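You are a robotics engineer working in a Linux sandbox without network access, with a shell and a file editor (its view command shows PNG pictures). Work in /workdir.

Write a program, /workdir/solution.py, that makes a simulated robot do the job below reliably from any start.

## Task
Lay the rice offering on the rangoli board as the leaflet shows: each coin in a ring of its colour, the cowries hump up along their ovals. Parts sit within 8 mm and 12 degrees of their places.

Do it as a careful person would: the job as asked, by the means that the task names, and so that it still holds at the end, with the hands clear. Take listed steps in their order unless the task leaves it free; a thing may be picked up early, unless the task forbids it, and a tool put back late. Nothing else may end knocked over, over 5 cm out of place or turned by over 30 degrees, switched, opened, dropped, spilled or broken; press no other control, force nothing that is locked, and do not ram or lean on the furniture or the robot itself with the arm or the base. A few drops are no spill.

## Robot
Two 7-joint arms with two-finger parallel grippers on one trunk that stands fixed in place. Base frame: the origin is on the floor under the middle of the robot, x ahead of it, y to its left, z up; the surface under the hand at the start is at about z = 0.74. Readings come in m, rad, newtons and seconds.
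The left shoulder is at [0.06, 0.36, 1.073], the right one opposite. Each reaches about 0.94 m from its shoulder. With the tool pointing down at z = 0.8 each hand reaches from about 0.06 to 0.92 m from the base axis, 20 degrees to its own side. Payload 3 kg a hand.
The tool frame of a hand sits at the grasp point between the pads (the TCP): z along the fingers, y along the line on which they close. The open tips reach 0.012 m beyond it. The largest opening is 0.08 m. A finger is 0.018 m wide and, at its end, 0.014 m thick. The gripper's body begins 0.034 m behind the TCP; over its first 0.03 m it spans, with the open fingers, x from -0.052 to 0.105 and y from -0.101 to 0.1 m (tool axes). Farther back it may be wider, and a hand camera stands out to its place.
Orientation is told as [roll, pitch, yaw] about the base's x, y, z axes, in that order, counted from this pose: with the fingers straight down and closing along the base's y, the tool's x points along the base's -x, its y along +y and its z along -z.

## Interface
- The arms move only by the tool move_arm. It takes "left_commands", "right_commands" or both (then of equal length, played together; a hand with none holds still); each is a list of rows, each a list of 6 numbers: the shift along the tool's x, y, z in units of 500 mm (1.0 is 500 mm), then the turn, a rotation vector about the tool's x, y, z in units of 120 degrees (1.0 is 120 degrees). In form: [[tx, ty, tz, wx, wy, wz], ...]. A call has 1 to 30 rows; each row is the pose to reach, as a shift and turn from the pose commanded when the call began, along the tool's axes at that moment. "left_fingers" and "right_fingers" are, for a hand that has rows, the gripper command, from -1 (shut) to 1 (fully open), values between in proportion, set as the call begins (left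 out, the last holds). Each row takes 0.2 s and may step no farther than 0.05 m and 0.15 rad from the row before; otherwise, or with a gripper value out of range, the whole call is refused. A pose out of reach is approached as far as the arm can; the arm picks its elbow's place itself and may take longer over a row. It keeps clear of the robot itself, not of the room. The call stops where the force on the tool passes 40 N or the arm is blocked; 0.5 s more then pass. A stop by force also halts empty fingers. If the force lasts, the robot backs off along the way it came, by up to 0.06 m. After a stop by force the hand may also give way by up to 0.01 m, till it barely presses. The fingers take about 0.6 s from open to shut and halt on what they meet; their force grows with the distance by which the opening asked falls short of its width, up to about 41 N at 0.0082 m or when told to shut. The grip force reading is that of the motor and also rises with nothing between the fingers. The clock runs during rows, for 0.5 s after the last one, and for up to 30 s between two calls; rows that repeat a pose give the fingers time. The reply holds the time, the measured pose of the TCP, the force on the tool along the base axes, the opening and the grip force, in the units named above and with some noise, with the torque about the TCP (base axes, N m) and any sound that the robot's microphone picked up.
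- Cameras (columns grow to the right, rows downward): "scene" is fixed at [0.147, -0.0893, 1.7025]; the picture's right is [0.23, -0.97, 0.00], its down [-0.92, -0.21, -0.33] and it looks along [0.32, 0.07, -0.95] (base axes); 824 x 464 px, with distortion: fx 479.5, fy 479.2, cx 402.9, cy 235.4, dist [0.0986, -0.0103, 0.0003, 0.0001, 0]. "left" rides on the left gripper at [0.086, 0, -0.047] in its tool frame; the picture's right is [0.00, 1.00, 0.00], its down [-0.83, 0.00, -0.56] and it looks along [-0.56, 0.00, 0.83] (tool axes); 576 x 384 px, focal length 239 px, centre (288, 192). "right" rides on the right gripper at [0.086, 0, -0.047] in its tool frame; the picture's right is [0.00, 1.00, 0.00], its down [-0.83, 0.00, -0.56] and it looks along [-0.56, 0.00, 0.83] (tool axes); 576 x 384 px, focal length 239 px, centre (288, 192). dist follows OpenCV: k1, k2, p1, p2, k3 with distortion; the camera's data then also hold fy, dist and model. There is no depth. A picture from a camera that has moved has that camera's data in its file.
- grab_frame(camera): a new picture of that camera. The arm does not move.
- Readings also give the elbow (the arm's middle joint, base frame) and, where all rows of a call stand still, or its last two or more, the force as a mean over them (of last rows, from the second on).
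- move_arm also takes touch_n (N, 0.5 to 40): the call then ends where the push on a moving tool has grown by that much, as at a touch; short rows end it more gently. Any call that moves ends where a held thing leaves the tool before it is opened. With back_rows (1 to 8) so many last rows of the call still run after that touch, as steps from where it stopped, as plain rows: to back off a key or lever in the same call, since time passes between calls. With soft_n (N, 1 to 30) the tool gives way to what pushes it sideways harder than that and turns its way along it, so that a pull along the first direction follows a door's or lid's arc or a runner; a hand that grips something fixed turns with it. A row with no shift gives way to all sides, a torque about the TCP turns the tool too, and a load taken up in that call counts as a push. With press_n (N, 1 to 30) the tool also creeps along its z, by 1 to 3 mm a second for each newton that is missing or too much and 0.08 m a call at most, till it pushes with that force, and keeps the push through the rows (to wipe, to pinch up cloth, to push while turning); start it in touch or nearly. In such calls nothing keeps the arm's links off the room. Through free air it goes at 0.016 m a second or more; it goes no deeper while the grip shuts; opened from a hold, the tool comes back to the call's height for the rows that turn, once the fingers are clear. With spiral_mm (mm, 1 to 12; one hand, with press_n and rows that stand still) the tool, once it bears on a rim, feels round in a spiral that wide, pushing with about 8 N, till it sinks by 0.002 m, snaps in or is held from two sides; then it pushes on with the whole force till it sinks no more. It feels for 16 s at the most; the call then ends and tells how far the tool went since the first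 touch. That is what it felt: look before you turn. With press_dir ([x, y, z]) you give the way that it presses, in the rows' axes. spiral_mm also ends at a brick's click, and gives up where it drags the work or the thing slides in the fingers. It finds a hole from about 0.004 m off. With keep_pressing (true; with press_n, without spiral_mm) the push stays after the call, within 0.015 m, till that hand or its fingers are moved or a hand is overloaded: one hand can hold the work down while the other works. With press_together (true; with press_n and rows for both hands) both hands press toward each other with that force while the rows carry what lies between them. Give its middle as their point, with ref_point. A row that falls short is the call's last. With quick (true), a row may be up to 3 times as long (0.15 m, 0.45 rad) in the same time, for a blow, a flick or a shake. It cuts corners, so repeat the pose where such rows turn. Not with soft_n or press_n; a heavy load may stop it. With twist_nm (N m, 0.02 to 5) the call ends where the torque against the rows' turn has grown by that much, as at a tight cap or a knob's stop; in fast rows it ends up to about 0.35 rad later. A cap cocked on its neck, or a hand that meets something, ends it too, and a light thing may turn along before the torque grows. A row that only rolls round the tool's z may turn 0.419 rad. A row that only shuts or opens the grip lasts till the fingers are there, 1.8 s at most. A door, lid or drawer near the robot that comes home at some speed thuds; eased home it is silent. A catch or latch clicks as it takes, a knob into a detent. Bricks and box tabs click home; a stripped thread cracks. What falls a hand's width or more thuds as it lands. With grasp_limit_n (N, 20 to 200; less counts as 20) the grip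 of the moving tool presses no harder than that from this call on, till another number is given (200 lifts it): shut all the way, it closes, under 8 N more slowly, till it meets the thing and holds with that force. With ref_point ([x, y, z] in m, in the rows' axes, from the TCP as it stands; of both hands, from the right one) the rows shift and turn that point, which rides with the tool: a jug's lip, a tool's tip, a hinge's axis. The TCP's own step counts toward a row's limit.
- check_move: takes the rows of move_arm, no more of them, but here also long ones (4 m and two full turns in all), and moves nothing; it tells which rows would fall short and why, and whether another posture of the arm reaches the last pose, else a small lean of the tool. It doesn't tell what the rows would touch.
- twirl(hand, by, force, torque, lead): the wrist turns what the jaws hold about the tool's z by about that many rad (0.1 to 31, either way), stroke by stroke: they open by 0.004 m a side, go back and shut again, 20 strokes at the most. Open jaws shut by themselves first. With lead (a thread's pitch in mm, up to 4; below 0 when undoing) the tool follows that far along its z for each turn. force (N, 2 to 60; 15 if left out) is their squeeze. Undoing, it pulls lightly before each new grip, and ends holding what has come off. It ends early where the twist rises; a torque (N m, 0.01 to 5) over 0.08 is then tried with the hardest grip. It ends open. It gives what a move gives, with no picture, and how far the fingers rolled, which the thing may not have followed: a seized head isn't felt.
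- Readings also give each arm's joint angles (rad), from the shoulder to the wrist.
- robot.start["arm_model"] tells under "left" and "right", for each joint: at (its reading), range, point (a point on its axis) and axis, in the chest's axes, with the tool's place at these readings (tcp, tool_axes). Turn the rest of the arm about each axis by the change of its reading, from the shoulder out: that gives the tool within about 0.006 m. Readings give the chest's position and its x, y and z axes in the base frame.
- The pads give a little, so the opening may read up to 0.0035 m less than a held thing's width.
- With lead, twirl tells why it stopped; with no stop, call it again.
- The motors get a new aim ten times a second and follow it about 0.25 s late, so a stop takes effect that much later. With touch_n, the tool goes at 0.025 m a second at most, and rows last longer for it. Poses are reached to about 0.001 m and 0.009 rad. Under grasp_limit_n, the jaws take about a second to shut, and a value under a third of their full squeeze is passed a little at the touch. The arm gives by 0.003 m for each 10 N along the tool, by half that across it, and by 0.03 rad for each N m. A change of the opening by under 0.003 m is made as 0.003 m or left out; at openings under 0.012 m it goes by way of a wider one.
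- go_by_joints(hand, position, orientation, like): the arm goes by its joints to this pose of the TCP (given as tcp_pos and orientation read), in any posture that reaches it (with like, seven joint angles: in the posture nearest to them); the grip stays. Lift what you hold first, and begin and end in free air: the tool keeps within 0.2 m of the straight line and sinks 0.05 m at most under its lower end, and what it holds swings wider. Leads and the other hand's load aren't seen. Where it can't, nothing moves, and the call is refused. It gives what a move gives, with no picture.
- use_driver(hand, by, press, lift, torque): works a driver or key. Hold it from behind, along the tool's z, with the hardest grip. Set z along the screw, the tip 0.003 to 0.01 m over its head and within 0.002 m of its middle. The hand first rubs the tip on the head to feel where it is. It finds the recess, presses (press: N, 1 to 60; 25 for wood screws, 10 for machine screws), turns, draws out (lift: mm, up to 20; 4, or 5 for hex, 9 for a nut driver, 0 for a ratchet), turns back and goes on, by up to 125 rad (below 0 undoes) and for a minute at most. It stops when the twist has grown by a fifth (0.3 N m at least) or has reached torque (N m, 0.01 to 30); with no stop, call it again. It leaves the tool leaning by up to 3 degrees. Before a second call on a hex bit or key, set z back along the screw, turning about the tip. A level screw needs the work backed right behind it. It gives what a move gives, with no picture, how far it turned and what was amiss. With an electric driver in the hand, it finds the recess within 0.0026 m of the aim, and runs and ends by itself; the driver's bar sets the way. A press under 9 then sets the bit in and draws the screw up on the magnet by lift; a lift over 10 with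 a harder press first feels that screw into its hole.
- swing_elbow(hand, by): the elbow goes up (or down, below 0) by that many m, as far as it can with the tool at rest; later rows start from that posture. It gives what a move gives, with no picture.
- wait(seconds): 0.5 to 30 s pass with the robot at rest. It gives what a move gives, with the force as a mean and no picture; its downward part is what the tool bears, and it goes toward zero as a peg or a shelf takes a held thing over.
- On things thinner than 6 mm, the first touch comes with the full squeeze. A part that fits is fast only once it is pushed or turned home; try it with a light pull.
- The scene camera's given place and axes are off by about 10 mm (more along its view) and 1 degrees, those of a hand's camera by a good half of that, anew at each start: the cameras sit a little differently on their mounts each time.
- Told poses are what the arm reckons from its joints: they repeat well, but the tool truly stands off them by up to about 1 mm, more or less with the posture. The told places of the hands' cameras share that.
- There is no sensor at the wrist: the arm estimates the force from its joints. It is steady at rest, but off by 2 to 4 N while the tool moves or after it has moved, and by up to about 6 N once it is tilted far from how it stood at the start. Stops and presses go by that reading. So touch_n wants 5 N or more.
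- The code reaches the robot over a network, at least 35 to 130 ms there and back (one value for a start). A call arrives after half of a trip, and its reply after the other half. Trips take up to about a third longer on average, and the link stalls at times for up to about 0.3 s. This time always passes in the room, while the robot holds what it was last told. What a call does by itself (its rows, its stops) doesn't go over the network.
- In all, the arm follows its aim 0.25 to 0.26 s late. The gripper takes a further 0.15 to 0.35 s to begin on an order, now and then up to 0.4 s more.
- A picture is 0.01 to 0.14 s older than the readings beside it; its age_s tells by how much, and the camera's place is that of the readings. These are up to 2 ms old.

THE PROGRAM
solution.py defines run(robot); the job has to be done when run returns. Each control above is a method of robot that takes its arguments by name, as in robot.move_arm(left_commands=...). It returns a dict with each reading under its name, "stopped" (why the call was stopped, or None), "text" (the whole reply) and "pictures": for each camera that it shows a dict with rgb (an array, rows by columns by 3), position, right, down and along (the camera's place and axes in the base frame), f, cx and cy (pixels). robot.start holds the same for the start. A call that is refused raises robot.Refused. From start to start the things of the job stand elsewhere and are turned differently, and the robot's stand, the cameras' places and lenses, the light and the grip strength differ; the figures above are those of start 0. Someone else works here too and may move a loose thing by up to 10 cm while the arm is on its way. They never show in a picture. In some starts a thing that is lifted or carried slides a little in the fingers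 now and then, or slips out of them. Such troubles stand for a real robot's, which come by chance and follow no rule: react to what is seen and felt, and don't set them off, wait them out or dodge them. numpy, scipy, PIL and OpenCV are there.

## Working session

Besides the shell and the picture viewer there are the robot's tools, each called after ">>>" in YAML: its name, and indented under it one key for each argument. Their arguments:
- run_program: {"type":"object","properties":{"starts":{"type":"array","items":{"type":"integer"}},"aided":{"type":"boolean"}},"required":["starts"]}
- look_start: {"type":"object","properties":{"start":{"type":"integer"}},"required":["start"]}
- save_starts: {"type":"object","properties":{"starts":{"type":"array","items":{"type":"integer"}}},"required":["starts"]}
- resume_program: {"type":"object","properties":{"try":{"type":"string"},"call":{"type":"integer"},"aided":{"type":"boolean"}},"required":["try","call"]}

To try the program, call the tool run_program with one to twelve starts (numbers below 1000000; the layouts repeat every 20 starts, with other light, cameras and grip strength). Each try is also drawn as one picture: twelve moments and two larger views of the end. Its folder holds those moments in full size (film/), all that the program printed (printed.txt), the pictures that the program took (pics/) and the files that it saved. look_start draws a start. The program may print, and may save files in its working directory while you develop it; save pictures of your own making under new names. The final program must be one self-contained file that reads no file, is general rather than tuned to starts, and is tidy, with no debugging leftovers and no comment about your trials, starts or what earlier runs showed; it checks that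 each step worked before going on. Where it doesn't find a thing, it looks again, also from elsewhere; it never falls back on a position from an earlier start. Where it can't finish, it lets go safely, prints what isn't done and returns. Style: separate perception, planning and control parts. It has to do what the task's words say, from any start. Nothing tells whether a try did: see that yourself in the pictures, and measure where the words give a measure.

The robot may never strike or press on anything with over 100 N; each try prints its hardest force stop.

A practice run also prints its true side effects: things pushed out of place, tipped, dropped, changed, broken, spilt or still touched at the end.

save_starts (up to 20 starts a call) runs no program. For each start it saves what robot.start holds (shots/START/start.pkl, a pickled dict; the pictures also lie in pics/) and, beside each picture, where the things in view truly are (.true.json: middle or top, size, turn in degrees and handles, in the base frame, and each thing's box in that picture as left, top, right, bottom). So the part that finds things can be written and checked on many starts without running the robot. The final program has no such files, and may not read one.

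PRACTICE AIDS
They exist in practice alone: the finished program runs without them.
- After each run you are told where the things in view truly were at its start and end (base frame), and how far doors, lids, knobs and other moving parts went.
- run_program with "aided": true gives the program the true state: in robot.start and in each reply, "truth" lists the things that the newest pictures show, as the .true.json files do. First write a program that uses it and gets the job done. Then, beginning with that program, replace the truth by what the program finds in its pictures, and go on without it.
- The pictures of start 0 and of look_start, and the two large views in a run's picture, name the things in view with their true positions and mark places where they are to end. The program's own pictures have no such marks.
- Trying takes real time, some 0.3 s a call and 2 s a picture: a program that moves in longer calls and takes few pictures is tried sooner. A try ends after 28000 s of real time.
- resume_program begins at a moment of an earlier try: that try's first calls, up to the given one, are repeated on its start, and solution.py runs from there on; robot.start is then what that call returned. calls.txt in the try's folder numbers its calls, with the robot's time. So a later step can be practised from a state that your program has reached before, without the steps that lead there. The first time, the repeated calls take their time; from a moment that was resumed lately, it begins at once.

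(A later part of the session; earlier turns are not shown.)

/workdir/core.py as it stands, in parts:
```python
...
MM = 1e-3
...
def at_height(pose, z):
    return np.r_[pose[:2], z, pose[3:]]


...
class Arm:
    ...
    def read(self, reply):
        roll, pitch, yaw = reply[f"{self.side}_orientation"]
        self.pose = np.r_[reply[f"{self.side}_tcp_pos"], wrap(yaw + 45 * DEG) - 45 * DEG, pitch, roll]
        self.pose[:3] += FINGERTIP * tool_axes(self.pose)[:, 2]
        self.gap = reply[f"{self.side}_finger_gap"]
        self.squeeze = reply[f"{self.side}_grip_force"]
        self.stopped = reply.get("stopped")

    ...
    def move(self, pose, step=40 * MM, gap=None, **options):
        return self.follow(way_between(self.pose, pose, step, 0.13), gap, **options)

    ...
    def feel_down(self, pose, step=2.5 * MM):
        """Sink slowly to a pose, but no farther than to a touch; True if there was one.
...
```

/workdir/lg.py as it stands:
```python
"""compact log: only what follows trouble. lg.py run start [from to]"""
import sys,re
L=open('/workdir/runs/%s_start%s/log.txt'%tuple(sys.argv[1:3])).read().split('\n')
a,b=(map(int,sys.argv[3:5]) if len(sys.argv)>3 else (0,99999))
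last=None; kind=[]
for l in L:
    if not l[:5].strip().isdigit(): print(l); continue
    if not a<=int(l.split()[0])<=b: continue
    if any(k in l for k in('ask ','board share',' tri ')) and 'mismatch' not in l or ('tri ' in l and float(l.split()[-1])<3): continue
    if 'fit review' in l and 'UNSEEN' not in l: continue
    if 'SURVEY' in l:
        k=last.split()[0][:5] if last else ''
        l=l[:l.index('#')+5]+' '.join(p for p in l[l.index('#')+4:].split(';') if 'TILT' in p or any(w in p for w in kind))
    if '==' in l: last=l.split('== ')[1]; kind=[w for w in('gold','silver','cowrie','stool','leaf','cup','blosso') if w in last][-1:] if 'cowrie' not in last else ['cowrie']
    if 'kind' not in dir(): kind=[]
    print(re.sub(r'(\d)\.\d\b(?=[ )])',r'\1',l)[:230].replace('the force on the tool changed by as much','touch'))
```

>>> run_program:
  starts: [78,79,80,81,82,83,84,85,86,87,88,89]
  aided: true

```text
start 78: the program ran to its end; ended at 852 s after 426 calls; force stops 0; side effects: none; picture: runs/022_start78/film.png
truly, at the start (base frame, m): painted rangoli board middle [0.575, -0.011, 0.75], turned -91.0 degrees; large gold coin middle [0.465, 0.262, 0.755], turned -87.0 degrees; large gold coin middle [0.569, 0.268, 0.755], turned -87.0 degrees; large silver coin middle [0.621, 0.271, 0.755], turned -87.0 degrees; large silver coin middle [0.517, 0.265, 0.755], turned -87.0 degrees; large money cowrie middle [0.469, 0.191, 0.753], turned -87.0 degrees; large money cowrie middle [0.521, 0.193, 0.753], turned 93.0 degrees; large money cowrie middle [0.573, 0.197, 0.753], turned -87.0 degrees; large money cowrie middle [0.625, 0.199, 0.753], turned 93.0 degrees; double jasmine blossom middle [0.481, -0.292, 0.753], turned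 -104.0 degrees; double jasmine blossom middle [0.469, -0.338, 0.753], turned -104.0 degrees; oblong brass stool middle [0.624, -0.322, 0.76], turned -104.0 degrees; narrow betel leaf middle [0.554, -0.304, 0.754], turned -104.0 degrees; heaped rice cup middle [0.494, -0.239, 0.759], turned -104.0 degrees; leaf and flower tray middle [0.558, -0.305, 0.748], turned -104.0 degrees; coin and shell tray middle [0.545, 0.231, 0.747], turned -87.0 degrees
truly, at the end (base frame, m): painted rangoli board middle [0.575, -0.011, 0.75], turned -91.0 degrees; large gold coin middle [0.483, 0.083, 0.761], turned -90.0 degrees; large gold coin middle [0.67, 0.08, 0.761], turned 31.0 degrees; large silver coin middle [0.667, -0.107, 0.761], turned -91.0 degrees; large silver coin middle [0.503, 0.181, 0.746], turned -93.0 degrees; large money cowrie middle [0.514, 0.157, 0.758], turned -139.0 degrees; large money cowrie middle [0.531, 0.194, 0.753], turned 107.0 degrees; large money cowrie middle [0.569, -0.106, 0.768], turned 2.0 degrees; large money cowrie middle [0.633, 0.166, 0.758], turned 92.0 degrees; double jasmine blossom middle [0.53, -0.161, 0.753], turned 129.0 degrees; double jasmine blossom middle [0.465, -0.159, 0.748], turned 26.0 degrees; oblong brass stool middle [0.574, -0.013, 0.775], turned -91.0 degrees; narrow betel leaf middle [0.573, -0.016, 0.787], turned -91.0 degrees; heaped rice cup middle [0.481, -0.205, 0.764], turned -23.0 degrees; leaf and flower tray middle [0.558, -0.305, 0.748], turned -104.0 degrees; coin and shell tray middle [0.544, 0.23, 0.747], turned -87.0 degrees
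Postponed: the near cowrie could not be laid.
Postponed: the near cowrie could not be laid.
Postponed: the near cowrie could not be laid.
Not done: near cowrie.

start 79: the program ran to its end; ended at 1123 s after 382 calls; force stops 0; side effects: none; picture: runs/022_start79/film.png
truly, at the start (base frame, m): painted rangoli board middle [0.486, -0.111, 0.75], turned -91.0 degrees; large gold coin middle [0.371, 0.168, 0.755], turned -92.0 degrees; large gold coin middle [0.474, 0.164, 0.755], turned -92.0 degrees; large silver coin middle [0.526, 0.162, 0.755], turned -92.0 degrees; large silver coin middle [0.422, 0.166, 0.755], turned -92.0 degrees; large money cowrie middle [0.368, 0.096, 0.753], turned -92.0 degrees; large money cowrie middle [0.42, 0.093, 0.753], turned 88.0 degrees; large money cowrie middle [0.472, 0.092, 0.753], turned -92.0 degrees; large money cowrie middle [0.524, 0.089, 0.753], turned 88.0 degrees; double jasmine blossom middle [0.392, -0.369, 0.753], turned -103.0 degrees; double jasmine blossom middle [0.381, -0.416, 0.753], turned -103.0 degrees; oblong brass stool middle [0.536, -0.397, 0.76], turned -103.0 degrees; narrow betel leaf middle [0.466, -0.38, 0.754], turned -103.0 degrees; heaped rice cup middle [0.405, -0.317, 0.759], turned -103.0 degrees; coin and shell tray middle [0.447, 0.129, 0.747], turned -92.0 degrees; rice offering leaflet middle [0.769, -0.112, 0.873], turned -88.0 degrees
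truly, at the end (base frame, m): painted rangoli board middle [0.486, -0.111, 0.75], turned -91.0 degrees; large gold coin middle [0.371, 0.168, 0.755], turned -92.0 degrees; large gold coin middle [0.533, 0.064, 0.746], turned -95.0 degrees; large silver coin middle [0.578, -0.205, 0.761], turned -91.0 degrees; large silver coin middle [0.412, 0.032, 0.748], turned -92.0 degrees; large money cowrie middle [0.414, 0.057, 0.759], turned -130.0 degrees; large money cowrie middle [0.484, -0.211, 0.769], turned -1.0 degrees; large money cowrie middle [0.471, 0.027, 0.748], turned -116.0 degrees; large money cowrie middle [0.585, -0.111, 0.769], turned 89.0 degrees; double jasmine blossom middle [0.392, -0.369, 0.753], turned -103.0 degrees; double jasmine blossom middle [0.381, -0.416, 0.753], turned -103.0 degrees; oblong brass stool middle [0.486, -0.111, 0.775], turned -91.0 degrees; narrow betel leaf middle [0.47, -0.318, 0.754], turned -101.0 degrees; heaped rice cup middle [0.405, -0.317, 0.759], turned -103.0 degrees; leaf and flower tray middle [0.47, -0.381, 0.748], turned -103.0 degrees; coin and shell tray middle [0.447, 0.129, 0.747], turned -92.0 degrees
Postponed: the far gold coin could not be laid.
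Postponed: the near gold coin could not be laid.
Postponed: the near cowrie could not be laid.
Postponed: the leaf could not be laid.
Postponed: the far gold coin could not be laid.
Postponed: the near gold coin could not be laid.
Postponed: the near cowrie could not be laid.
Postponed: the leaf could not be laid.
Postponed: the far gold coin could not be laid.
Postponed: the near gold coin could not be laid.
Postponed: the near cowrie could not be laid.
Postponed: the leaf could not be laid.
Not done: far gold coin, near gold coin, near cowrie, leaf, cup, blossom at the leaf's tip, blossom at the leaf's base.

start 80: the program ran to its end; ended at 834 s after 417 calls; force stops 0; side effects: none; picture: runs/022_start80/film.png
truly, at the start (base frame, m): painted rangoli board middle [0.559, -0.031, 0.75], turned -90.0 degrees; large gold coin middle [0.451, 0.263, 0.755], turned -91.0 degrees; large gold coin middle [0.555, 0.261, 0.755], turned -91.0 degrees; large silver coin middle [0.607, 0.26, 0.755], turned -91.0 degrees; large silver coin middle [0.503, 0.262, 0.755], turned -91.0 degrees; large money cowrie middle [0.45, 0.192, 0.753], turned -91.0 degrees; large money cowrie middle [0.502, 0.19, 0.753], turned 89.0 degrees; large money cowrie middle [0.554, 0.189, 0.753], turned -91.0 degrees; large money cowrie middle [0.606, 0.187, 0.753], turned 89.0 degrees; double jasmine blossom middle [0.43, -0.302, 0.753], turned -87.0 degrees; double jasmine blossom middle [0.432, -0.35, 0.753], turned -87.0 degrees; oblong brass stool middle [0.575, -0.29, 0.76], turned -87.0 degrees; narrow betel leaf middle [0.503, -0.293, 0.754], turned -87.0 degrees; heaped rice cup middle [0.427, -0.248, 0.759], turned -87.0 degrees; leaf and flower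 tray middle [0.507, -0.293, 0.748], turned -87.0 degrees; coin and shell tray middle [0.528, 0.225, 0.747], turned -91.0 degrees
truly, at the end (base frame, m): painted rangoli board middle [0.559, -0.03, 0.75], turned -89.0 degrees; large gold coin middle [0.464, 0.062, 0.761], turned -89.0 degrees; large gold coin middle [0.651, 0.064, 0.761], turned -135.0 degrees; large silver coin middle [0.652, -0.124, 0.761], turned -89.0 degrees; large silver coin middle [0.492, 0.131, 0.749], turned -89.0 degrees; large money cowrie middle [0.454, 0.119, 0.749], turned -90.0 degrees; large money cowrie middle [0.517, 0.16, 0.757], turned 41.0 degrees; large money cowrie middle [0.553, 0.153, 0.759], turned -105.0 degrees; large money cowrie middle [0.614, 0.156, 0.758], turned 89.0 degrees; double jasmine blossom middle [0.482, -0.218, 0.753], turned 67.0 degrees; double jasmine blossom middle [0.557, 0.009, 0.799], turned -90.0 degrees; oblong brass stool middle [0.558, -0.031, 0.775], turned -90.0 degrees; narrow betel leaf middle [0.559, -0.038, 0.787], turned -90.0 degrees; heaped rice cup middle [0.558, -0.031, 0.806], turned -87.0 degrees; leaf and flower tray middle [0.507, -0.293, 0.748], turned -87.0 degrees; coin and shell tray middle [0.53, 0.226, 0.747], turned -91.0 degrees
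Postponed: the near cowrie could not be laid.
Postponed: the near cowrie could not be laid.
Postponed: the near cowrie could not be laid.
Not done: near cowrie.

start 81: the program ran to its end; ended at 708 s after 327 calls; force stops 1, the hardest at 49 N; side effects: none; picture: runs/022_start81/film.png
truly, at the start (base frame, m): painted rangoli board middle [0.541, -0.025, 0.75], turned -99.0 degrees; large gold coin middle [0.453, 0.268, 0.755], turned -90.0 degrees; large gold coin middle [0.557, 0.269, 0.755], turned -90.0 degrees; large silver coin middle [0.609, 0.269, 0.755], turned -90.0 degrees; large silver coin middle [0.505, 0.268, 0.755], turned -90.0 degrees; large money cowrie middle [0.454, 0.196, 0.753], turned -90.0 degrees; large money cowrie middle [0.506, 0.196, 0.753], turned 90.0 degrees; large money cowrie middle [0.558, 0.197, 0.753], turned -90.0 degrees; large money cowrie middle [0.61, 0.197, 0.753], turned 90.0 degrees; double jasmine blossom middle [0.417, -0.306, 0.753], turned -90.0 degrees; double jasmine blossom middle [0.417, -0.354, 0.753], turned -90.0 degrees; oblong brass stool middle [0.563, -0.299, 0.76], turned -90.0 degrees; narrow betel leaf middle [0.491, -0.299, 0.754], turned -90.0 degrees; heaped rice cup middle [0.417, -0.252, 0.759], turned -90.0 degrees; leaf and flower tray middle [0.495, -0.299, 0.748], turned -90.0 degrees; coin and shell tray middle [0.532, 0.233, 0.747], turned -90.0 degrees
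truly, at the end (base frame, m): painted rangoli board middle [0.541, -0.025, 0.75], turned -99.0 degrees; large gold coin middle [0.464, 0.083, 0.761], turned -100.0 degrees; large gold coin middle [0.649, 0.052, 0.761], turned -100.0 degrees; large silver coin middle [0.617, -0.133, 0.761], turned -99.0 degrees; large silver coin middle [0.432, -0.102, 0.761], turned -99.0 degrees; large money cowrie middle [0.439, 0.181, 0.753], turned -82.0 degrees; large money cowrie middle [0.508, 0.163, 0.753], turned 92.0 degrees; large money cowrie middle [0.489, 0.23, 0.753], turned -74.0 degrees; large money cowrie middle [0.645, 0.116, 0.749], turned -160.0 degrees; double jasmine blossom middle [0.417, -0.306, 0.753], turned -90.0 degrees; double jasmine blossom middle [0.417, -0.354, 0.753], turned -90.0 degrees; oblong brass stool middle [0.546, -0.191, 0.768], turned -97.0 degrees; narrow betel leaf middle [0.491, -0.299, 0.754], turned -90.0 degrees; heaped rice cup middle [0.417, -0.252, 0.759], turned -90.0 degrees; leaf and flower tray middle [0.495, -0.299, 0.748], turned -90.0 degrees; coin and shell tray middle [0.513, 0.23, 0.747], turned -77.0 degrees
Postponed: the cowrie on the silver side could not be laid.
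Postponed: the cowrie on the gold side could not be laid.
Postponed: the near cowrie could not be laid.
Postponed: the stool could not be laid.
Postponed: the cowrie on the silver side could not be laid.
Postponed: the cowrie on the gold side could not be laid.
Postponed: the near cowrie could not be laid.
Postponed: the stool could not be laid.
Postponed: the cowrie on the silver side could not be laid.
Postponed: the cowrie on the gold side could not be laid.
Postponed: the near cowrie could not be laid.
Postponed: the stool could not be laid.
Not done: cowrie on the silver side, cowrie on the gold side, near cowrie, stool, leaf, cup, blossom at the leaf's tip, blossom at the leaf's base.

start 82: the program ran to its end; ended at 764 s after 407 calls; force stops 0; side effects: none; picture: runs/022_start82/film.png
truly, at the start (base frame, m): painted rangoli board middle [0.509, 0.001, 0.75], turned -89.0 degrees; large gold coin middle [0.377, 0.268, 0.755], turned -91.0 degrees; large gold coin middle [0.481, 0.267, 0.755], turned -91.0 degrees; large silver coin middle [0.533, 0.266, 0.755], turned -91.0 degrees; large silver coin middle [0.429, 0.267, 0.755], turned -91.0 degrees; large money cowrie middle [0.375, 0.197, 0.753], turned -91.0 degrees; large money cowrie middle [0.427, 0.195, 0.753], turned 89.0 degrees; large money cowrie middle [0.479, 0.195, 0.753], turned -91.0 degrees; large money cowrie middle [0.531, 0.193, 0.753], turned 89.0 degrees; double jasmine blossom middle [0.396, -0.256, 0.753], turned -103.0 degrees; oblong brass stool middle [0.54, -0.284, 0.76], turned -103.0 degrees; narrow betel leaf middle [0.469, -0.267, 0.754], turned -103.0 degrees; heaped rice cup middle [0.408, -0.204, 0.759], turned -103.0 degrees; leaf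 and flower tray middle [0.473, -0.268, 0.748], turned -103.0 degrees; coin and shell tray middle [0.454, 0.231, 0.747], turned -91.0 degrees; rice offering leaflet middle [0.755, -0.034, 0.873], turned -89.0 degrees
truly, at the end (base frame, m): painted rangoli board middle [0.509, 0.001, 0.75], turned -89.0 degrees; large gold coin middle [0.415, 0.093, 0.761], turned -89.0 degrees; large gold coin middle [0.498, 0.247, 0.746], turned -95.0 degrees; large silver coin middle [0.604, -0.091, 0.761], turned -135.0 degrees; large silver coin middle [0.418, -0.093, 0.761], turned -86.0 degrees; large money cowrie middle [0.412, 0.002, 0.769], turned -92.0 degrees; large money cowrie middle [0.478, 0.17, 0.752], turned 168.0 degrees; large money cowrie middle [0.515, -0.096, 0.768], turned 174.0 degrees; large money cowrie middle [0.608, 0.001, 0.769], turned 90.0 degrees; double jasmine blossom middle [0.528, -0.156, 0.748], turned 122.0 degrees; double jasmine blossom middle [0.446, -0.134, 0.753], turned 178.0 degrees; oblong brass stool middle [0.511, 0.0, 0.775], turned -90.0 degrees; narrow betel leaf middle [0.512, -0.008, 0.787], turned -88.0 degrees; heaped rice cup middle [0.415, -0.195, 0.764], turned -34.0 degrees; leaf and flower tray middle [0.473, -0.268, 0.748], turned -103.0 degrees; coin and shell tray middle [0.456, 0.231, 0.747], turned -91.0 degrees
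The offering is laid.

start 83: the program ran to its end; ended at 687 s after 350 calls; force stops 0; side effects: none; picture: runs/022_start83/film.png
truly, at the start (base frame, m): painted rangoli board middle [0.502, 0.069, 0.75], turned -95.0 degrees; large gold coin middle [0.387, 0.366, 0.755], turned -90.0 degrees; large gold coin middle [0.491, 0.366, 0.755], turned -90.0 degrees; large silver coin middle [0.543, 0.366, 0.755], turned -90.0 degrees; large silver coin middle [0.439, 0.366, 0.755], turned -90.0 degrees; large money cowrie middle [0.387, 0.295, 0.753], turned -90.0 degrees; large money cowrie middle [0.439, 0.294, 0.753], turned 90.0 degrees; large money cowrie middle [0.491, 0.295, 0.753], turned -90.0 degrees; large money cowrie middle [0.543, 0.294, 0.753], turned 90.0 degrees; double jasmine blossom middle [0.378, -0.187, 0.753], turned -95.0 degrees; double jasmine blossom middle [0.373, -0.234, 0.753], turned -95.0 degrees; oblong brass stool middle [0.524, -0.195, 0.76], turned -95.0 degrees; narrow betel leaf middle [0.452, -0.188, 0.754], turned -95.0 degrees; heaped rice cup middle [0.383, -0.133, 0.759], turned -95.0 degrees; leaf and flower tray middle [0.456, -0.188, 0.748], turned -95.0 degrees; coin and shell tray middle [0.465, 0.33, 0.747], turned -90.0 degrees
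truly, at the end (base frame, m): painted rangoli board middle [0.502, 0.069, 0.75], turned -95.0 degrees; large gold coin middle [0.417, 0.17, 0.761], turned -95.0 degrees; large gold coin middle [0.501, 0.347, 0.751], turned -96.0 degrees; large silver coin middle [0.588, -0.031, 0.761], turned -82.0 degrees; large silver coin middle [0.43, 0.262, 0.751], turned -91.0 degrees; large money cowrie middle [0.387, 0.295, 0.753], turned -90.0 degrees; large money cowrie middle [0.487, 0.21, 0.749], turned 148.0 degrees; large money cowrie middle [0.495, -0.03, 0.768], turned -6.0 degrees; large money cowrie middle [0.601, 0.061, 0.769], turned 86.0 degrees; double jasmine blossom middle [0.378, -0.187, 0.753], turned -95.0 degrees; double jasmine blossom middle [0.373, -0.234, 0.753], turned -95.0 degrees; oblong brass stool middle [0.515, -0.068, 0.78], turned -97.0 degrees; narrow betel leaf middle [0.452, -0.188, 0.754], turned -95.0 degrees; heaped rice cup middle [0.383, -0.133, 0.759], turned -95.0 degrees; coin and shell tray middle [0.465, 0.33, 0.747], turned -90.0 degrees; leaf and flower tray middle [0.456, -0.188, 0.748], turned -95.0 degrees
Postponed: the cowrie on the gold side could not be laid.
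Postponed: the near cowrie could not be laid.
Postponed: the stool could not be laid.
Postponed: the cowrie on the gold side could not be laid.
Postponed: the near cowrie could not be laid.
Postponed: the stool could not be laid.
Postponed: the cowrie on the gold side could not be laid.
Postponed: the near cowrie could not be laid.
Postponed: the stool could not be laid.
Not done: cowrie on the gold side, near cowrie, stool, leaf, cup, blossom at the leaf's tip, blossom at the leaf's base.

start 84: the program ran to its end; ended at 970 s after 494 calls; force stops 0; side effects: none; picture: runs/022_start84/film.png
truly, at the start (base frame, m): painted rangoli board middle [0.536, 0.019, 0.75], turned -86.0 degrees; large gold coin middle [0.412, 0.312, 0.755], turned -90.0 degrees; large gold coin middle [0.516, 0.312, 0.755], turned -90.0 degrees; large silver coin middle [0.568, 0.312, 0.755], turned -90.0 degrees; large silver coin middle [0.464, 0.312, 0.755], turned -90.0 degrees; large money cowrie middle [0.412, 0.241, 0.753], turned -90.0 degrees; large money cowrie middle [0.464, 0.24, 0.753], turned 90.0 degrees; large money cowrie middle [0.516, 0.24, 0.753], turned -90.0 degrees; large money cowrie middle [0.568, 0.239, 0.753], turned 90.0 degrees; double jasmine blossom middle [0.458, -0.27, 0.753], turned -85.0 degrees; double jasmine blossom middle [0.462, -0.318, 0.753], turned -85.0 degrees; oblong brass stool middle [0.603, -0.251, 0.76], turned -85.0 degrees; narrow betel leaf middle [0.531, -0.258, 0.754], turned -85.0 degrees; heaped rice cup middle [0.453, -0.216, 0.759], turned -85.0 degrees; coin and shell tray middle [0.49, 0.276, 0.747], turned -90.0 degrees; leaf and flower tray middle [0.535, -0.257, 0.748], turned -85.0 degrees
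truly, at the end (base frame, m): painted rangoli board middle [0.536, 0.019, 0.75], turned -86.0 degrees; large gold coin middle [0.436, 0.106, 0.761], turned -87.0 degrees; large gold coin middle [0.574, 0.208, 0.751], turned -114.0 degrees; large silver coin middle [0.634, -0.069, 0.761], turned -69.0 degrees; large silver coin middle [0.458, 0.174, 0.741], turned -88.0 degrees; large money cowrie middle [0.404, 0.21, 0.753], turned -30.0 degrees; large money cowrie middle [0.529, 0.118, 0.769], turned 2.0 degrees; large money cowrie middle [0.542, -0.081, 0.769], turned -176.0 degrees; large money cowrie middle [0.552, 0.219, 0.757], turned 75.0 degrees; double jasmine blossom middle [0.537, -0.022, 0.799], turned -70.0 degrees; double jasmine blossom middle [0.446, -0.084, 0.768], turned -6.0 degrees; oblong brass stool middle [0.535, 0.018, 0.775], turned -86.0 degrees; narrow betel leaf middle [0.535, 0.013, 0.787], turned -86.0 degrees; heaped rice cup middle [0.535, 0.019, 0.806], turned -73.0 degrees; coin and shell tray middle [0.489, 0.276, 0.747], turned -90.0 degrees; leaf and flower tray middle [0.537, -0.258, 0.748], turned -85.0 degrees
Postponed: the near cowrie could not be laid.
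Postponed: the near cowrie could not be laid.
Postponed: the near cowrie could not be laid.
Not done: near cowrie.

start 85: the program ran to its end; ended at 847 s after 432 calls; force stops 0; side effects: none; picture: runs/022_start85/film.png
truly, at the start (base frame, m): painted rangoli board middle [0.58, -0.034, 0.75], turned -88.0 degrees; large gold coin middle [0.487, 0.266, 0.755], turned -90.0 degrees; large gold coin middle [0.591, 0.266, 0.755], turned -90.0 degrees; large silver coin middle [0.643, 0.266, 0.755], turned -90.0 degrees; large silver coin middle [0.539, 0.266, 0.755], turned -90.0 degrees; large money cowrie middle [0.487, 0.195, 0.753], turned -90.0 degrees; large money cowrie middle [0.539, 0.194, 0.753], turned 90.0 degrees; large money cowrie middle [0.591, 0.195, 0.753], turned -90.0 degrees; large money cowrie middle [0.643, 0.194, 0.753], turned 90.0 degrees; double jasmine blossom middle [0.5, -0.299, 0.753], turned -96.0 degrees; double jasmine blossom middle [0.494, -0.347, 0.753], turned -96.0 degrees; oblong brass stool middle [0.646, -0.31, 0.76], turned -96.0 degrees; narrow betel leaf middle [0.574, -0.301, 0.754], turned -96.0 degrees; heaped rice cup middle [0.506, -0.246, 0.759], turned -96.0 degrees; coin and shell tray middle [0.565, 0.23, 0.747], turned -90.0 degrees; leaf and flower tray middle [0.578, -0.302, 0.748], turned -96.0 degrees
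truly, at the end (base frame, m): painted rangoli board middle [0.58, -0.033, 0.75], turned -88.0 degrees; large gold coin middle [0.484, 0.056, 0.761], turned -88.0 degrees; large gold coin middle [0.671, 0.061, 0.761], turned -43.0 degrees; large silver coin middle [0.675, -0.125, 0.761], turned -54.0 degrees; large silver coin middle [0.538, 0.248, 0.752], turned -89.0 degrees; large money cowrie middle [0.487, 0.194, 0.753], turned -90.0 degrees; large money cowrie middle [0.539, 0.165, 0.753], turned 71.0 degrees; large money cowrie middle [0.583, -0.134, 0.769], turned -178.0 degrees; large money cowrie middle [0.678, -0.032, 0.769], turned 92.0 degrees; double jasmine blossom middle [0.58, -0.073, 0.799], turned -95.0 degrees; double jasmine blossom middle [0.115, -0.132, 0.054], turned -79.0 degrees; oblong brass stool middle [0.58, -0.033, 0.775], turned -89.0 degrees; narrow betel leaf middle [0.583, -0.038, 0.787], turned -88.0 degrees; heaped rice cup middle [0.579, -0.036, 0.806], turned -90.0 degrees; leaf and flower tray middle [0.578, -0.302, 0.748], turned -96.0 degrees; coin and shell tray middle [0.565, 0.229, 0.747], turned -90.0 degrees
Postponed: the cowrie on the gold side could not be laid.
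Postponed: the near cowrie could not be laid.
Postponed: none.
Postponed: the cowrie on the gold side could not be laid.
Postponed: the near cowrie could not be laid.
Postponed: the blossom at the leaf's base could not be laid.
Postponed: the cowrie on the gold side could not be laid.
Postponed: the near cowrie could not be laid.
Postponed: the blossom at the leaf's base could not be laid.
Not done: cowrie on the gold side, near cowrie, blossom at the leaf's base.

start 86: the program ran to its end; ended at 718 s after 382 calls; force stops 0; side effects: none; picture: runs/022_start86/film.png
truly, at the start (base frame, m): painted rangoli board middle [0.649, 0.007, 0.75], turned -90.0 degrees; large gold coin middle [0.53, 0.299, 0.755], turned -80.0 degrees; large gold coin middle [0.633, 0.317, 0.755], turned -80.0 degrees; large silver coin middle [0.684, 0.326, 0.755], turned -80.0 degrees; large silver coin middle [0.582, 0.308, 0.755], turned -80.0 degrees; large money cowrie middle [0.543, 0.228, 0.753], turned -80.0 degrees; large money cowrie middle [0.594, 0.236, 0.753], turned 100.0 degrees; large money cowrie middle [0.645, 0.246, 0.753], turned -80.0 degrees; large money cowrie middle [0.697, 0.254, 0.753], turned 100.0 degrees; double jasmine blossom middle [0.55, -0.259, 0.753], turned -84.0 degrees; double jasmine blossom middle [0.555, -0.307, 0.753], turned -84.0 degrees; oblong brass stool middle [0.694, -0.237, 0.76], turned -84.0 degrees; narrow betel leaf middle [0.622, -0.245, 0.754], turned -84.0 degrees; heaped rice cup middle [0.544, -0.206, 0.759], turned -84.0 degrees; coin and shell tray middle [0.614, 0.277, 0.747], turned -80.0 degrees; leaf and flower tray middle [0.626, -0.245, 0.748], turned -84.0 degrees
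truly, at the end (base frame, m): painted rangoli board middle [0.649, 0.006, 0.75], turned -90.0 degrees; large gold coin middle [0.543, 0.195, 0.751], turned -88.0 degrees; large gold coin middle [0.694, 0.188, 0.741], turned -63.0 degrees; large silver coin middle [0.742, -0.088, 0.761], turned -123.0 degrees; large silver coin middle [0.554, -0.087, 0.761], turned -90.0 degrees; large money cowrie middle [0.543, 0.228, 0.753], turned -80.0 degrees; large money cowrie middle [0.648, -0.093, 0.768], turned -1.0 degrees; large money cowrie middle [0.645, 0.181, 0.749], turned -43.0 degrees; large money cowrie middle [0.748, 0.006, 0.769], turned 91.0 degrees; double jasmine blossom middle [0.55, -0.259, 0.753], turned -84.0 degrees; double jasmine blossom middle [0.555, -0.307, 0.753], turned -84.0 degrees; oblong brass stool middle [0.65, 0.006, 0.775], turned -91.0 degrees; narrow betel leaf middle [0.628, -0.105, 0.767], turned -103.0 degrees; heaped rice cup middle [0.544, -0.206, 0.759], turned -84.0 degrees; coin and shell tray middle [0.614, 0.277, 0.747], turned -80.0 degrees; leaf and flower tray middle [0.626, -0.245, 0.748], turned -84.0 degrees
Postponed: the cowrie on the gold side could not be laid.
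Postponed: the near cowrie could not be laid.
Postponed: the leaf could not be laid.
Postponed: the cowrie on the gold side could not be laid.
Postponed: the near cowrie could not be laid.
Postponed: the leaf could not be laid.
Postponed: the cowrie on the gold side could not be laid.
Postponed: the near cowrie could not be laid.
Postponed: the leaf could not be laid.
Not done: cowrie on the gold side, near cowrie, leaf, cup, blossom at the leaf's tip, blossom at the leaf's base.

start 87: the program ran to its end; ended at 743 s after 404 calls; force stops 0; side effects: none; picture: runs/022_start87/film.png
truly, at the start (base frame, m): painted rangoli board middle [0.496, -0.031, 0.75], turned -93.0 degrees; large gold coin middle [0.364, 0.248, 0.755], turned -80.0 degrees; large gold coin middle [0.466, 0.267, 0.755], turned -80.0 degrees; large silver coin middle [0.518, 0.276, 0.755], turned -80.0 degrees; large silver coin middle [0.415, 0.257, 0.755], turned -80.0 degrees; large money cowrie middle [0.377, 0.177, 0.753], turned -80.0 degrees; large money cowrie middle [0.428, 0.186, 0.753], turned 100.0 degrees; large money cowrie middle [0.479, 0.196, 0.753], turned -80.0 degrees; large money cowrie middle [0.531, 0.205, 0.753], turned 100.0 degrees; double jasmine blossom middle [0.409, -0.291, 0.753], turned -94.0 degrees; double jasmine blossom middle [0.406, -0.339, 0.753], turned -94.0 degrees; oblong brass stool middle [0.555, -0.295, 0.76], turned -94.0 degrees; narrow betel leaf middle [0.483, -0.29, 0.754], turned -94.0 degrees; heaped rice cup middle [0.413, -0.237, 0.759], turned -94.0 degrees; leaf and flower tray middle [0.488, -0.29, 0.748], turned -94.0 degrees; rice offering leaflet middle [0.773, -0.005, 0.873], turned -93.0 degrees
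truly, at the end (base frame, m): painted rangoli board middle [0.496, -0.031, 0.75], turned -93.0 degrees; large gold coin middle [0.408, 0.066, 0.761], turned -49.0 degrees; large gold coin middle [0.595, 0.057, 0.761], turned -47.0 degrees; large silver coin middle [0.586, -0.129, 0.761], turned -48.0 degrees; large silver coin middle [0.399, -0.121, 0.761], turned -47.0 degrees; large money cowrie middle [0.493, -0.13, 0.769], turned -3.0 degrees; large money cowrie middle [0.411, 0.06, 0.771], turned 93.0 degrees; large money cowrie middle [0.482, 0.127, 0.747], turned 9.0 degrees; large money cowrie middle [0.598, -0.036, 0.768], turned 91.0 degrees; oblong brass stool middle [0.497, -0.03, 0.775], turned -93.0 degrees; leaf and flower tray middle [0.488, -0.29, 0.748], turned -94.0 degrees; coin and shell tray middle [0.447, 0.226, 0.747], turned -80.0 degrees
Postponed: none.
Postponed: the near cowrie could not be laid.
Postponed: the near cowrie could not be laid.
Not done: near cowrie.

start 88: the program ran to its end; ended at 622 s after 339 calls; force stops 0; side effects: none; picture: runs/022_start88/film.png
truly, at the start (base frame, m): painted rangoli board middle [0.646, 0.025, 0.75], turned -86.0 degrees; large gold coin middle [0.532, 0.307, 0.755], turned -84.0 degrees; large gold coin middle [0.635, 0.318, 0.755], turned -84.0 degrees; large silver coin middle [0.687, 0.323, 0.755], turned -84.0 degrees; large silver coin middle [0.583, 0.312, 0.755], turned -84.0 degrees; large money cowrie middle [0.539, 0.236, 0.753], turned -84.0 degrees; large money cowrie middle [0.591, 0.24, 0.753], turned 96.0 degrees; large money cowrie middle [0.642, 0.246, 0.753], turned -84.0 degrees; large money cowrie middle [0.694, 0.251, 0.753], turned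 96.0 degrees; double jasmine blossom middle [0.531, -0.276, 0.753], turned -79.0 degrees; double jasmine blossom middle [0.541, -0.324, 0.753], turned -79.0 degrees; oblong brass stool middle [0.673, -0.242, 0.76], turned -79.0 degrees; narrow betel leaf middle [0.603, -0.256, 0.754], turned -79.0 degrees; heaped rice cup middle [0.521, -0.223, 0.759], turned -79.0 degrees; leaf and flower tray middle [0.607, -0.256, 0.748], turned -79.0 degrees; coin and shell tray middle [0.613, 0.279, 0.747], turned -84.0 degrees
truly, at the end (base frame, m): painted rangoli board middle [0.646, 0.025, 0.75], turned -85.0 degrees; large gold coin middle [0.546, 0.111, 0.761], turned -86.0 degrees; large gold coin middle [0.733, 0.126, 0.761], turned -74.0 degrees; large silver coin middle [0.747, -0.061, 0.761], turned -131.0 degrees; large silver coin middle [0.56, -0.075, 0.761], turned -86.0 degrees; large money cowrie middle [0.539, 0.236, 0.753], turned -84.0 degrees; large money cowrie middle [0.62, 0.165, 0.749], turned 152.0 degrees; large money cowrie middle [0.654, -0.075, 0.769], turned 4.0 degrees; large money cowrie middle [0.747, 0.033, 0.769], turned 96.0 degrees; double jasmine blossom middle [0.531, -0.276, 0.753], turned -79.0 degrees; double jasmine blossom middle [0.541, -0.324, 0.753], turned -79.0 degrees; oblong brass stool middle [0.662, -0.127, 0.768], turned -81.0 degrees; narrow betel leaf middle [0.603, -0.256, 0.754], turned -79.0 degrees; heaped rice cup middle [0.521, -0.223, 0.759], turned -79.0 degrees; coin and shell tray middle [0.613, 0.279, 0.747], turned -84.0 degrees; leaf and flower tray middle [0.607, -0.256, 0.748], turned -79.0 degrees
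Postponed: the cowrie on the gold side could not be laid.
Postponed: the near cowrie could not be laid.
Postponed: the stool could not be laid.
Postponed: the cowrie on the gold side could not be laid.
Postponed: the near cowrie could not be laid.
Postponed: the stool could not be laid.
Postponed: the cowrie on the gold side could not be laid.
Postponed: the near cowrie could not be laid.
Postponed: the stool could not be laid.
Not done: cowrie on the gold side, near cowrie, stool, leaf, cup, blossom at the leaf's tip, blossom at the leaf's base.

start 89: the program ran to its end; ended at 646 s after 339 calls; force stops 0; side effects: none; picture: runs/022_start89/film.png
truly, at the start (base frame, m): painted rangoli board middle [0.492, -0.021, 0.75], turned -88.0 degrees; large gold coin middle [0.405, 0.254, 0.755], turned -75.0 degrees; large gold coin middle [0.505, 0.281, 0.755], turned -75.0 degrees; large silver coin middle [0.555, 0.294, 0.755], turned -75.0 degrees; large silver coin middle [0.455, 0.267, 0.755], turned -75.0 degrees; large money cowrie middle [0.423, 0.185, 0.753], turned -75.0 degrees; large money cowrie middle [0.473, 0.197, 0.753], turned 105.0 degrees; large money cowrie middle [0.523, 0.211, 0.753], turned -75.0 degrees; large money cowrie middle [0.574, 0.224, 0.753], turned 105.0 degrees; double jasmine blossom middle [0.395, -0.314, 0.753], turned -90.0 degrees; double jasmine blossom middle [0.395, -0.362, 0.753], turned -90.0 degrees; oblong brass stool middle [0.541, -0.307, 0.76], turned -90.0 degrees; narrow betel leaf middle [0.469, -0.307, 0.754], turned -90.0 degrees; heaped rice cup middle [0.395, -0.26, 0.759], turned -90.0 degrees; leaf and flower tray middle [0.473, -0.307, 0.748], turned -90.0 degrees;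 coin and shell tray middle [0.489, 0.239, 0.747], turned -75.0 degrees
truly, at the end (base frame, m): painted rangoli board middle [0.493, -0.021, 0.75], turned -88.0 degrees; large gold coin middle [0.402, 0.119, 0.749], turned -84.0 degrees; large gold coin middle [0.583, 0.074, 0.761], turned -89.0 degrees; large silver coin middle [0.401, -0.117, 0.761], turned -89.0 degrees; large silver coin middle [0.589, -0.111, 0.761], turned -44.0 degrees; large money cowrie middle [0.434, 0.149, 0.759], turned -59.0 degrees; large money cowrie middle [0.483, 0.125, 0.749], turned 153.0 degrees; large money cowrie middle [0.534, 0.176, 0.759], turned -79.0 degrees; large money cowrie middle [0.574, 0.224, 0.753], turned 105.0 degrees; double jasmine blossom middle [0.395, -0.314, 0.753], turned -90.0 degrees; double jasmine blossom middle [0.395, -0.362, 0.753], turned -90.0 degrees; oblong brass stool middle [0.492, -0.02, 0.775], turned -89.0 degrees; narrow betel leaf middle [0.481, -0.159, 0.757], turned -89.0 degrees; heaped rice cup middle [0.395, -0.26, 0.759], turned -90.0 degrees; leaf and flower tray middle [0.473, -0.307, 0.748], turned -90.0 degrees; coin and shell tray middle [0.489, 0.239, 0.747], turned -75.0 degrees
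Postponed: the cowrie on the gold side could not be laid.
Postponed: the near cowrie could not be laid.
Postponed: the leaf could not be laid.
Postponed: the cowrie on the gold side could not be laid.
Postponed: the near cowrie could not be laid.
Postponed: the leaf could not be laid.
Postponed: the cowrie on the gold side could not be laid.
Postponed: the near cowrie could not be laid.
Postponed: the leaf could not be laid.
Not done: cowrie on the gold side, near cowrie, leaf, cup, blossom at the leaf's tip, blossom at the leaf's base.
```

```bash
cd /workdir
grep -h LANDED runs/022_*/log.txt | awk '{k=$3; if($3=="gold"||$3=="silver")k="coin"; a[k]=a[k]" "$NF} END{for(k in a)print k,a[k]}' | python -c "
import sys
for l in sys.stdin:
    k,*v=l.split(); print(k,sorted(int(float(x)) for x in v))"; grep -n -B14 -A6 "passed its limit" runs/022_start81/log.txt | cut -c1-200; python lg.py 022 85 | grep -A12 "DROP blossom" | tail -16
```

```text
coin [0, 0, 0, 0, 0, 0, 0, 0, 0, 0, 0, 0, 9, 16, 17, 18, 19, 21, 23, 24, 28, 29, 29, 30, 32]
stool [0, 0, 0, 11, 12, 17, 21]
cowrie [0, 0, 0, 0, 0, 0, 0, 0, 0, 0, 0, 0, 0, 0, 0, 0, 0, 0, 0, 0, 0, 0, 0, 11, 11, 20, 20, 26, 26, 27, 28, 28, 32, 38, 122, 122, 127]
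leaf [0, 2, 5, 6, 6, 8, 22]
cup [0, 0, 0, 0, 23, 84]
blossom [0, 0, 0, 0, 0, 0, 90, 90, 180, 180, 180, 180]
1:  18      stop : the force on the tool passed its limit a z760.3 F [0.3, 0.3, -0.4]
2-  20      stop : the force on the tool changed by as much z760.3 F [-0.1, 0.0, -1.0]
3-  34    fit calibrate_camera #16 leaflet (735.9 -13.2 740.3 -0) 0.58 
4-  34  SURVEY #16 flower(494.1 -298.2 740.3 91)1.13| err -0.9 0.8 z740 dyaw 1; cup(416.9 -251.1 745.3 91)1.41| err -0.1 0.9 z745; leaf(490.8 -296.7 757.3 270)1.19| err -0.2 2.3 z750 dyaw 0; blosso(41
5-  34 CAL True leaflet [735. -28.] right (541.4 -23.5 760.3 -100) | err 0.4 1.5 z740 dyaw -1 [4. 2. 1.]
6-  60    fit calibrate_camera #25 leaflet (734.7 -14.0 740.3 -0) 0.59 
7-  60  SURVEY #25 flower(494.1 -298.2 740.3 91)1.13| err -0.9 0.8 z740 dyaw 1; shell (530.5 232.3 740.3 90)1.27| err -1.5 -0.7 z740 dyaw 0; silver(609.2 269.0 754.3 90)1.36| err 0.2 -0.0 z754; silver
 767   put (580 -71 794 83) gap 36.2
 769    fit check #397 blossom (580 -69 792 92) 0.61 | err 0 3 z792
--
 808   DROP blossom (568 -38 842 97) (573 -16 843 97)
 808   carry LOST (573 -16 843 97) gap 37 0.1N
 812  SURVEY #419  blosso(341 -121 740 0)0.45| err 226 10 z46  blosso(342 170 740 0)0.49| err -237 243 z792  blosso(341 141 740 0)0.46| err -238 214 z792  blosso(341 38 740 0)0.48| err -238 111 z792  blosso(341 200 740 0)0.51| err
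 812   LANDED blossom [0.115, -0.132, 0.054] 0
 812 == blossom at the leaf's base (578 3 792 -88)
 822    fit inspect #422 blossom (323 210 740 0) 0.21 UNSEEN | err -256 283 z792
 822   inspect False (341 200 740 0)  | err -238 273 z792
 826  SURVEY #424  blosso(341 -121 740 0)0.45| err 226 10 z46
 826 == blossom at the leaf's base (578 3 792 -88)
 832    fit inspect #426 blossom (336 -134 740 0) 0.23 UNSEEN | err 221 -2 z46
 832   inspect False (341 -121 740 0)  | err 226 10 z46
 839  SURVEY #429 
 839 == blossom at the leaf's base (578 3 792 -88)
```

```bash
cd /workdir && sed -n 1,10p runs/022_start81/calls.txt; sed -n 1,10p runs/022_start80/calls.txt | tr '\n' ';'; echo; grep -h -m2 " stop " runs/022_*/log.txt | cut -c1-100 | head -30; cat > solution.py <<'E'
import numpy as np
exec(open('/workdir/core.py').read().split('class Unfinished')[0]) if False else None
E
cat core.py > solution.py; cat >> solution.py <<'E'
def run(robot):
    a=Arm(robot,'right'); print(a.pose)
    f=robot.move_arm
    class R:
        start=robot.start
        def move_arm(s,**k):
            r=f(**k); print(round(r['clock'],1),len(k['right_commands']),r['stopped'],r['right_tcp_pos'][2]-.012); return r
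    a.robot=R()
    for step in (2,2,2,1,1,3,3,4):
        a.feel_down(at_height(a.pose,.735),step*MM); print('step',step)
        a.move(at_height(a.pose,.772+step*.0013))
E
```

```text
1 3.0 s move_arm
2 4.8 s move_arm
3 4.8 s grab_frame
4 7.1 s move_arm
5 13.7 s move_arm
6 18.8 s move_arm
7 20.0 s move_arm
8 21.4 s move_arm
9 23.0 s move_arm
10 23.1 s grab_frame
1 2.6 s move_arm;2 4.5 s move_arm;3 4.6 s grab_frame;4 7.1 s move_arm;5 13.8 s move_arm;6 18.9 s move_arm;7 20.4 s move_arm;8 21.8 s move_arm;9 23.5 s move_arm;10 23.6 s grab_frame;
  19      stop : the force on the tool changed by as much z759.8 F [-1.2, 0.0, 0.7]
  20      stop : the force on the tool changed by as much z759.8 F [-1.2, 0.0, 0.4]
  20      stop : the force on the tool changed by as much z760.1 F [0.3, -0.7, 1.2]
  21      stop : the force on the tool changed by as much z760.1 F [0.0, -0.7, 1.2]
  18      stop : the force on the tool changed by as much z759.8 F [-1.0, -0.9, -0.3]
  20      stop : the force on the tool changed by as much z759.8 F [-0.8, -0.9, -0.2]
  18      stop : the force on the tool passed its limit a z760.3 F [0.3, 0.3, -0.4]
  20      stop : the force on the tool changed by as much z760.3 F [-0.1, 0.0, -1.0]
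  18      stop : the force on the tool changed by as much z760.6 F [-0.1, 0.2, 2.4]
  20      stop : the force on the tool changed by as much z760.7 F [0.1, 0.1, 1.6]
  18      stop : the force on the tool changed by as much z760.4 F [0.9, -0.4, 2.1]
  19      stop : the force on the tool changed by as much z760.4 F [-0.5, -1.0, 4.2]
  19      stop : the force on the tool changed by as much z760.4 F [-1.3, -0.4, 3.2]
  20      stop : the force on the tool changed by as much z760.9 F [-0.6, 0.2, 2.4]
  18      stop : the force on the tool changed by as much z760.6 F [0.0, -2.0, 2.0]
  20      stop : the force on the tool changed by as much z760.6 F [0.6, -0.2, 0.9]
  18      stop : the force on the tool changed by as much z759.8 F [-1.7, 0.9, 4.9]
  20      stop : the force on the tool changed by as much z759.7 F [-0.3, 0.5, 2.2]
  18      stop : the force on the tool changed by as much z761.4 F [-0.2, 0.1, -0.6]
  19      stop : the force on the tool changed by as much z761.4 F [-0.8, 0.5, -0.6]
  18      stop : the force on the tool changed by as much z759.8 F [-0.5, -0.4, 6.0]
  19      stop : the force on the tool changed by as much z759.7 F [1.6, 0.1, 1.2]
  19      stop : the force on the tool changed by as much z760.4 F [-1.5, 0.0, -0.1]
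  20      stop : the force on the tool changed by as much z760.4 F [-1.3, 0.2, -0.3]
```

>>> resume_program:
  try: "022_start81"
  call: 5

```text
start 81: the program ran to its end; ended at 59 s after 24 calls; force stops 0; side effects: none; picture: runs/023_start81/film.png
truly, at the start (base frame, m): painted rangoli board middle [0.541, -0.025, 0.75], turned -99.0 degrees; large gold coin middle [0.453, 0.268, 0.755], turned -90.0 degrees; large gold coin middle [0.557, 0.269, 0.755], turned -90.0 degrees; large silver coin middle [0.609, 0.269, 0.755], turned -90.0 degrees; large silver coin middle [0.505, 0.268, 0.755], turned -90.0 degrees; large money cowrie middle [0.454, 0.196, 0.753], turned -90.0 degrees; large money cowrie middle [0.506, 0.196, 0.753], turned 90.0 degrees; large money cowrie middle [0.558, 0.197, 0.753], turned -90.0 degrees; large money cowrie middle [0.61, 0.197, 0.753], turned 90.0 degrees; double jasmine blossom middle [0.417, -0.306, 0.753], turned -90.0 degrees; double jasmine blossom middle [0.417, -0.354, 0.753], turned -90.0 degrees; oblong brass stool middle [0.563, -0.299, 0.76], turned -90.0 degrees; narrow betel leaf middle [0.491, -0.299, 0.754], turned -90.0 degrees; heaped rice cup middle [0.417, -0.252, 0.759], turned -90.0 degrees; leaf and flower tray middle [0.495, -0.299, 0.748], turned -90.0 degrees; coin and shell tray middle [0.532, 0.233, 0.747], turned -90.0 degrees
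truly, at the end (base frame, m): painted rangoli board middle [0.541, -0.025, 0.75], turned -99.0 degrees; large gold coin middle [0.453, 0.268, 0.755], turned -90.0 degrees; large gold coin middle [0.557, 0.269, 0.755], turned -90.0 degrees; large silver coin middle [0.609, 0.269, 0.755], turned -90.0 degrees; large silver coin middle [0.505, 0.268, 0.755], turned -90.0 degrees; large money cowrie middle [0.454, 0.196, 0.753], turned -90.0 degrees; large money cowrie middle [0.506, 0.196, 0.753], turned 90.0 degrees; large money cowrie middle [0.558, 0.197, 0.753], turned -90.0 degrees; large money cowrie middle [0.61, 0.197, 0.753], turned 90.0 degrees; double jasmine blossom middle [0.417, -0.306, 0.753], turned -90.0 degrees; double jasmine blossom middle [0.417, -0.354, 0.753], turned -90.0 degrees; oblong brass stool middle [0.563, -0.299, 0.76], turned -90.0 degrees; narrow betel leaf middle [0.491, -0.299, 0.754], turned -90.0 degrees; heaped rice cup middle [0.417, -0.252, 0.759], turned -90.0 degrees; coin and shell tray middle [0.532, 0.233, 0.747], turned -90.0 degrees; leaf and flower tray middle [0.495, -0.299, 0.748], turned -90.0 degrees
opped in row 4 (right hand): the force on the tool changed by as much as was asked; the commanded pose now lies on the row's line, as far along as the tool got 0.7605999999999999
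step 2
26.1 1 None 0.7735
29.1 27 stopped in row 12 (right hand): the force on the tool changed by as much as was asked; the commanded pose now lies on the row's line, as far along as the tool got 0.7605
30.5 18 stopped in row 4 (right hand): the force on the tool changed by as much as was asked; the commanded pose now lies on the row's line, as far along as the tool got 0.7605
step 2
31.2 1 None 0.7739
36.4 30 stopped in row 23 (right hand): the force on the tool changed by as much as was asked; the commanded pose now lies on the row's line, as far along as the tool got 0.7605
37.9 30 stopped in row 4 (right hand): the force on the tool changed by as much as was asked; the commanded pose now lies on the row's line, as far along as the tool got 0.7605
step 1
38.7 1 None 0.7726
43.9 30 stopped in row 23 (right hand): the force on the tool changed by as much as was asked; the commanded pose now lies on the row's line, as far along as the tool got 0.7603
45.3 30 stopped in row 4 (right hand): the force on the tool changed by as much as was asked; the commanded pose now lies on the row's line, as far along as the tool got 0.7603
step 1
46.1 1 None 0.7731
48.2 18 stopped in row 8 (right hand): the force on the tool changed by as much as was asked; the commanded pose now lies on the row's line, as far along as the tool got 0.7602
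49.4 13 stopped in row 3 (right hand): the force on the tool changed by as much as was asked; the commanded pose now lies on the row's line, as far along as the tool got 0.7602
step 3
50.4 1 None 0.7757
52.8 19 stopped in row 9 (right hand): the force on the tool changed by as much as was asked; the commanded pose now lies on the row's line, as far along as the tool got 0.7603
54.0 13 stopped in row 3 (right hand): the force on the tool changed by as much as was asked; the commanded pose now lies on the row's line, as far along as the tool got 0.7603
step 3
54.8 1 None 0.7757
56.8 15 stopped in row 7 (right hand): the force on the tool changed by as much as was asked; the commanded pose now lies on the row's line, as far along as the tool got 0.7604
58.0 10 stopped in row 3 (right hand): the force on the tool changed by as much as was asked; the commanded pose now lies on the row's line, as far along as the tool got 0.7604
step 4
58.8 1 None 0.7767999999999999
```

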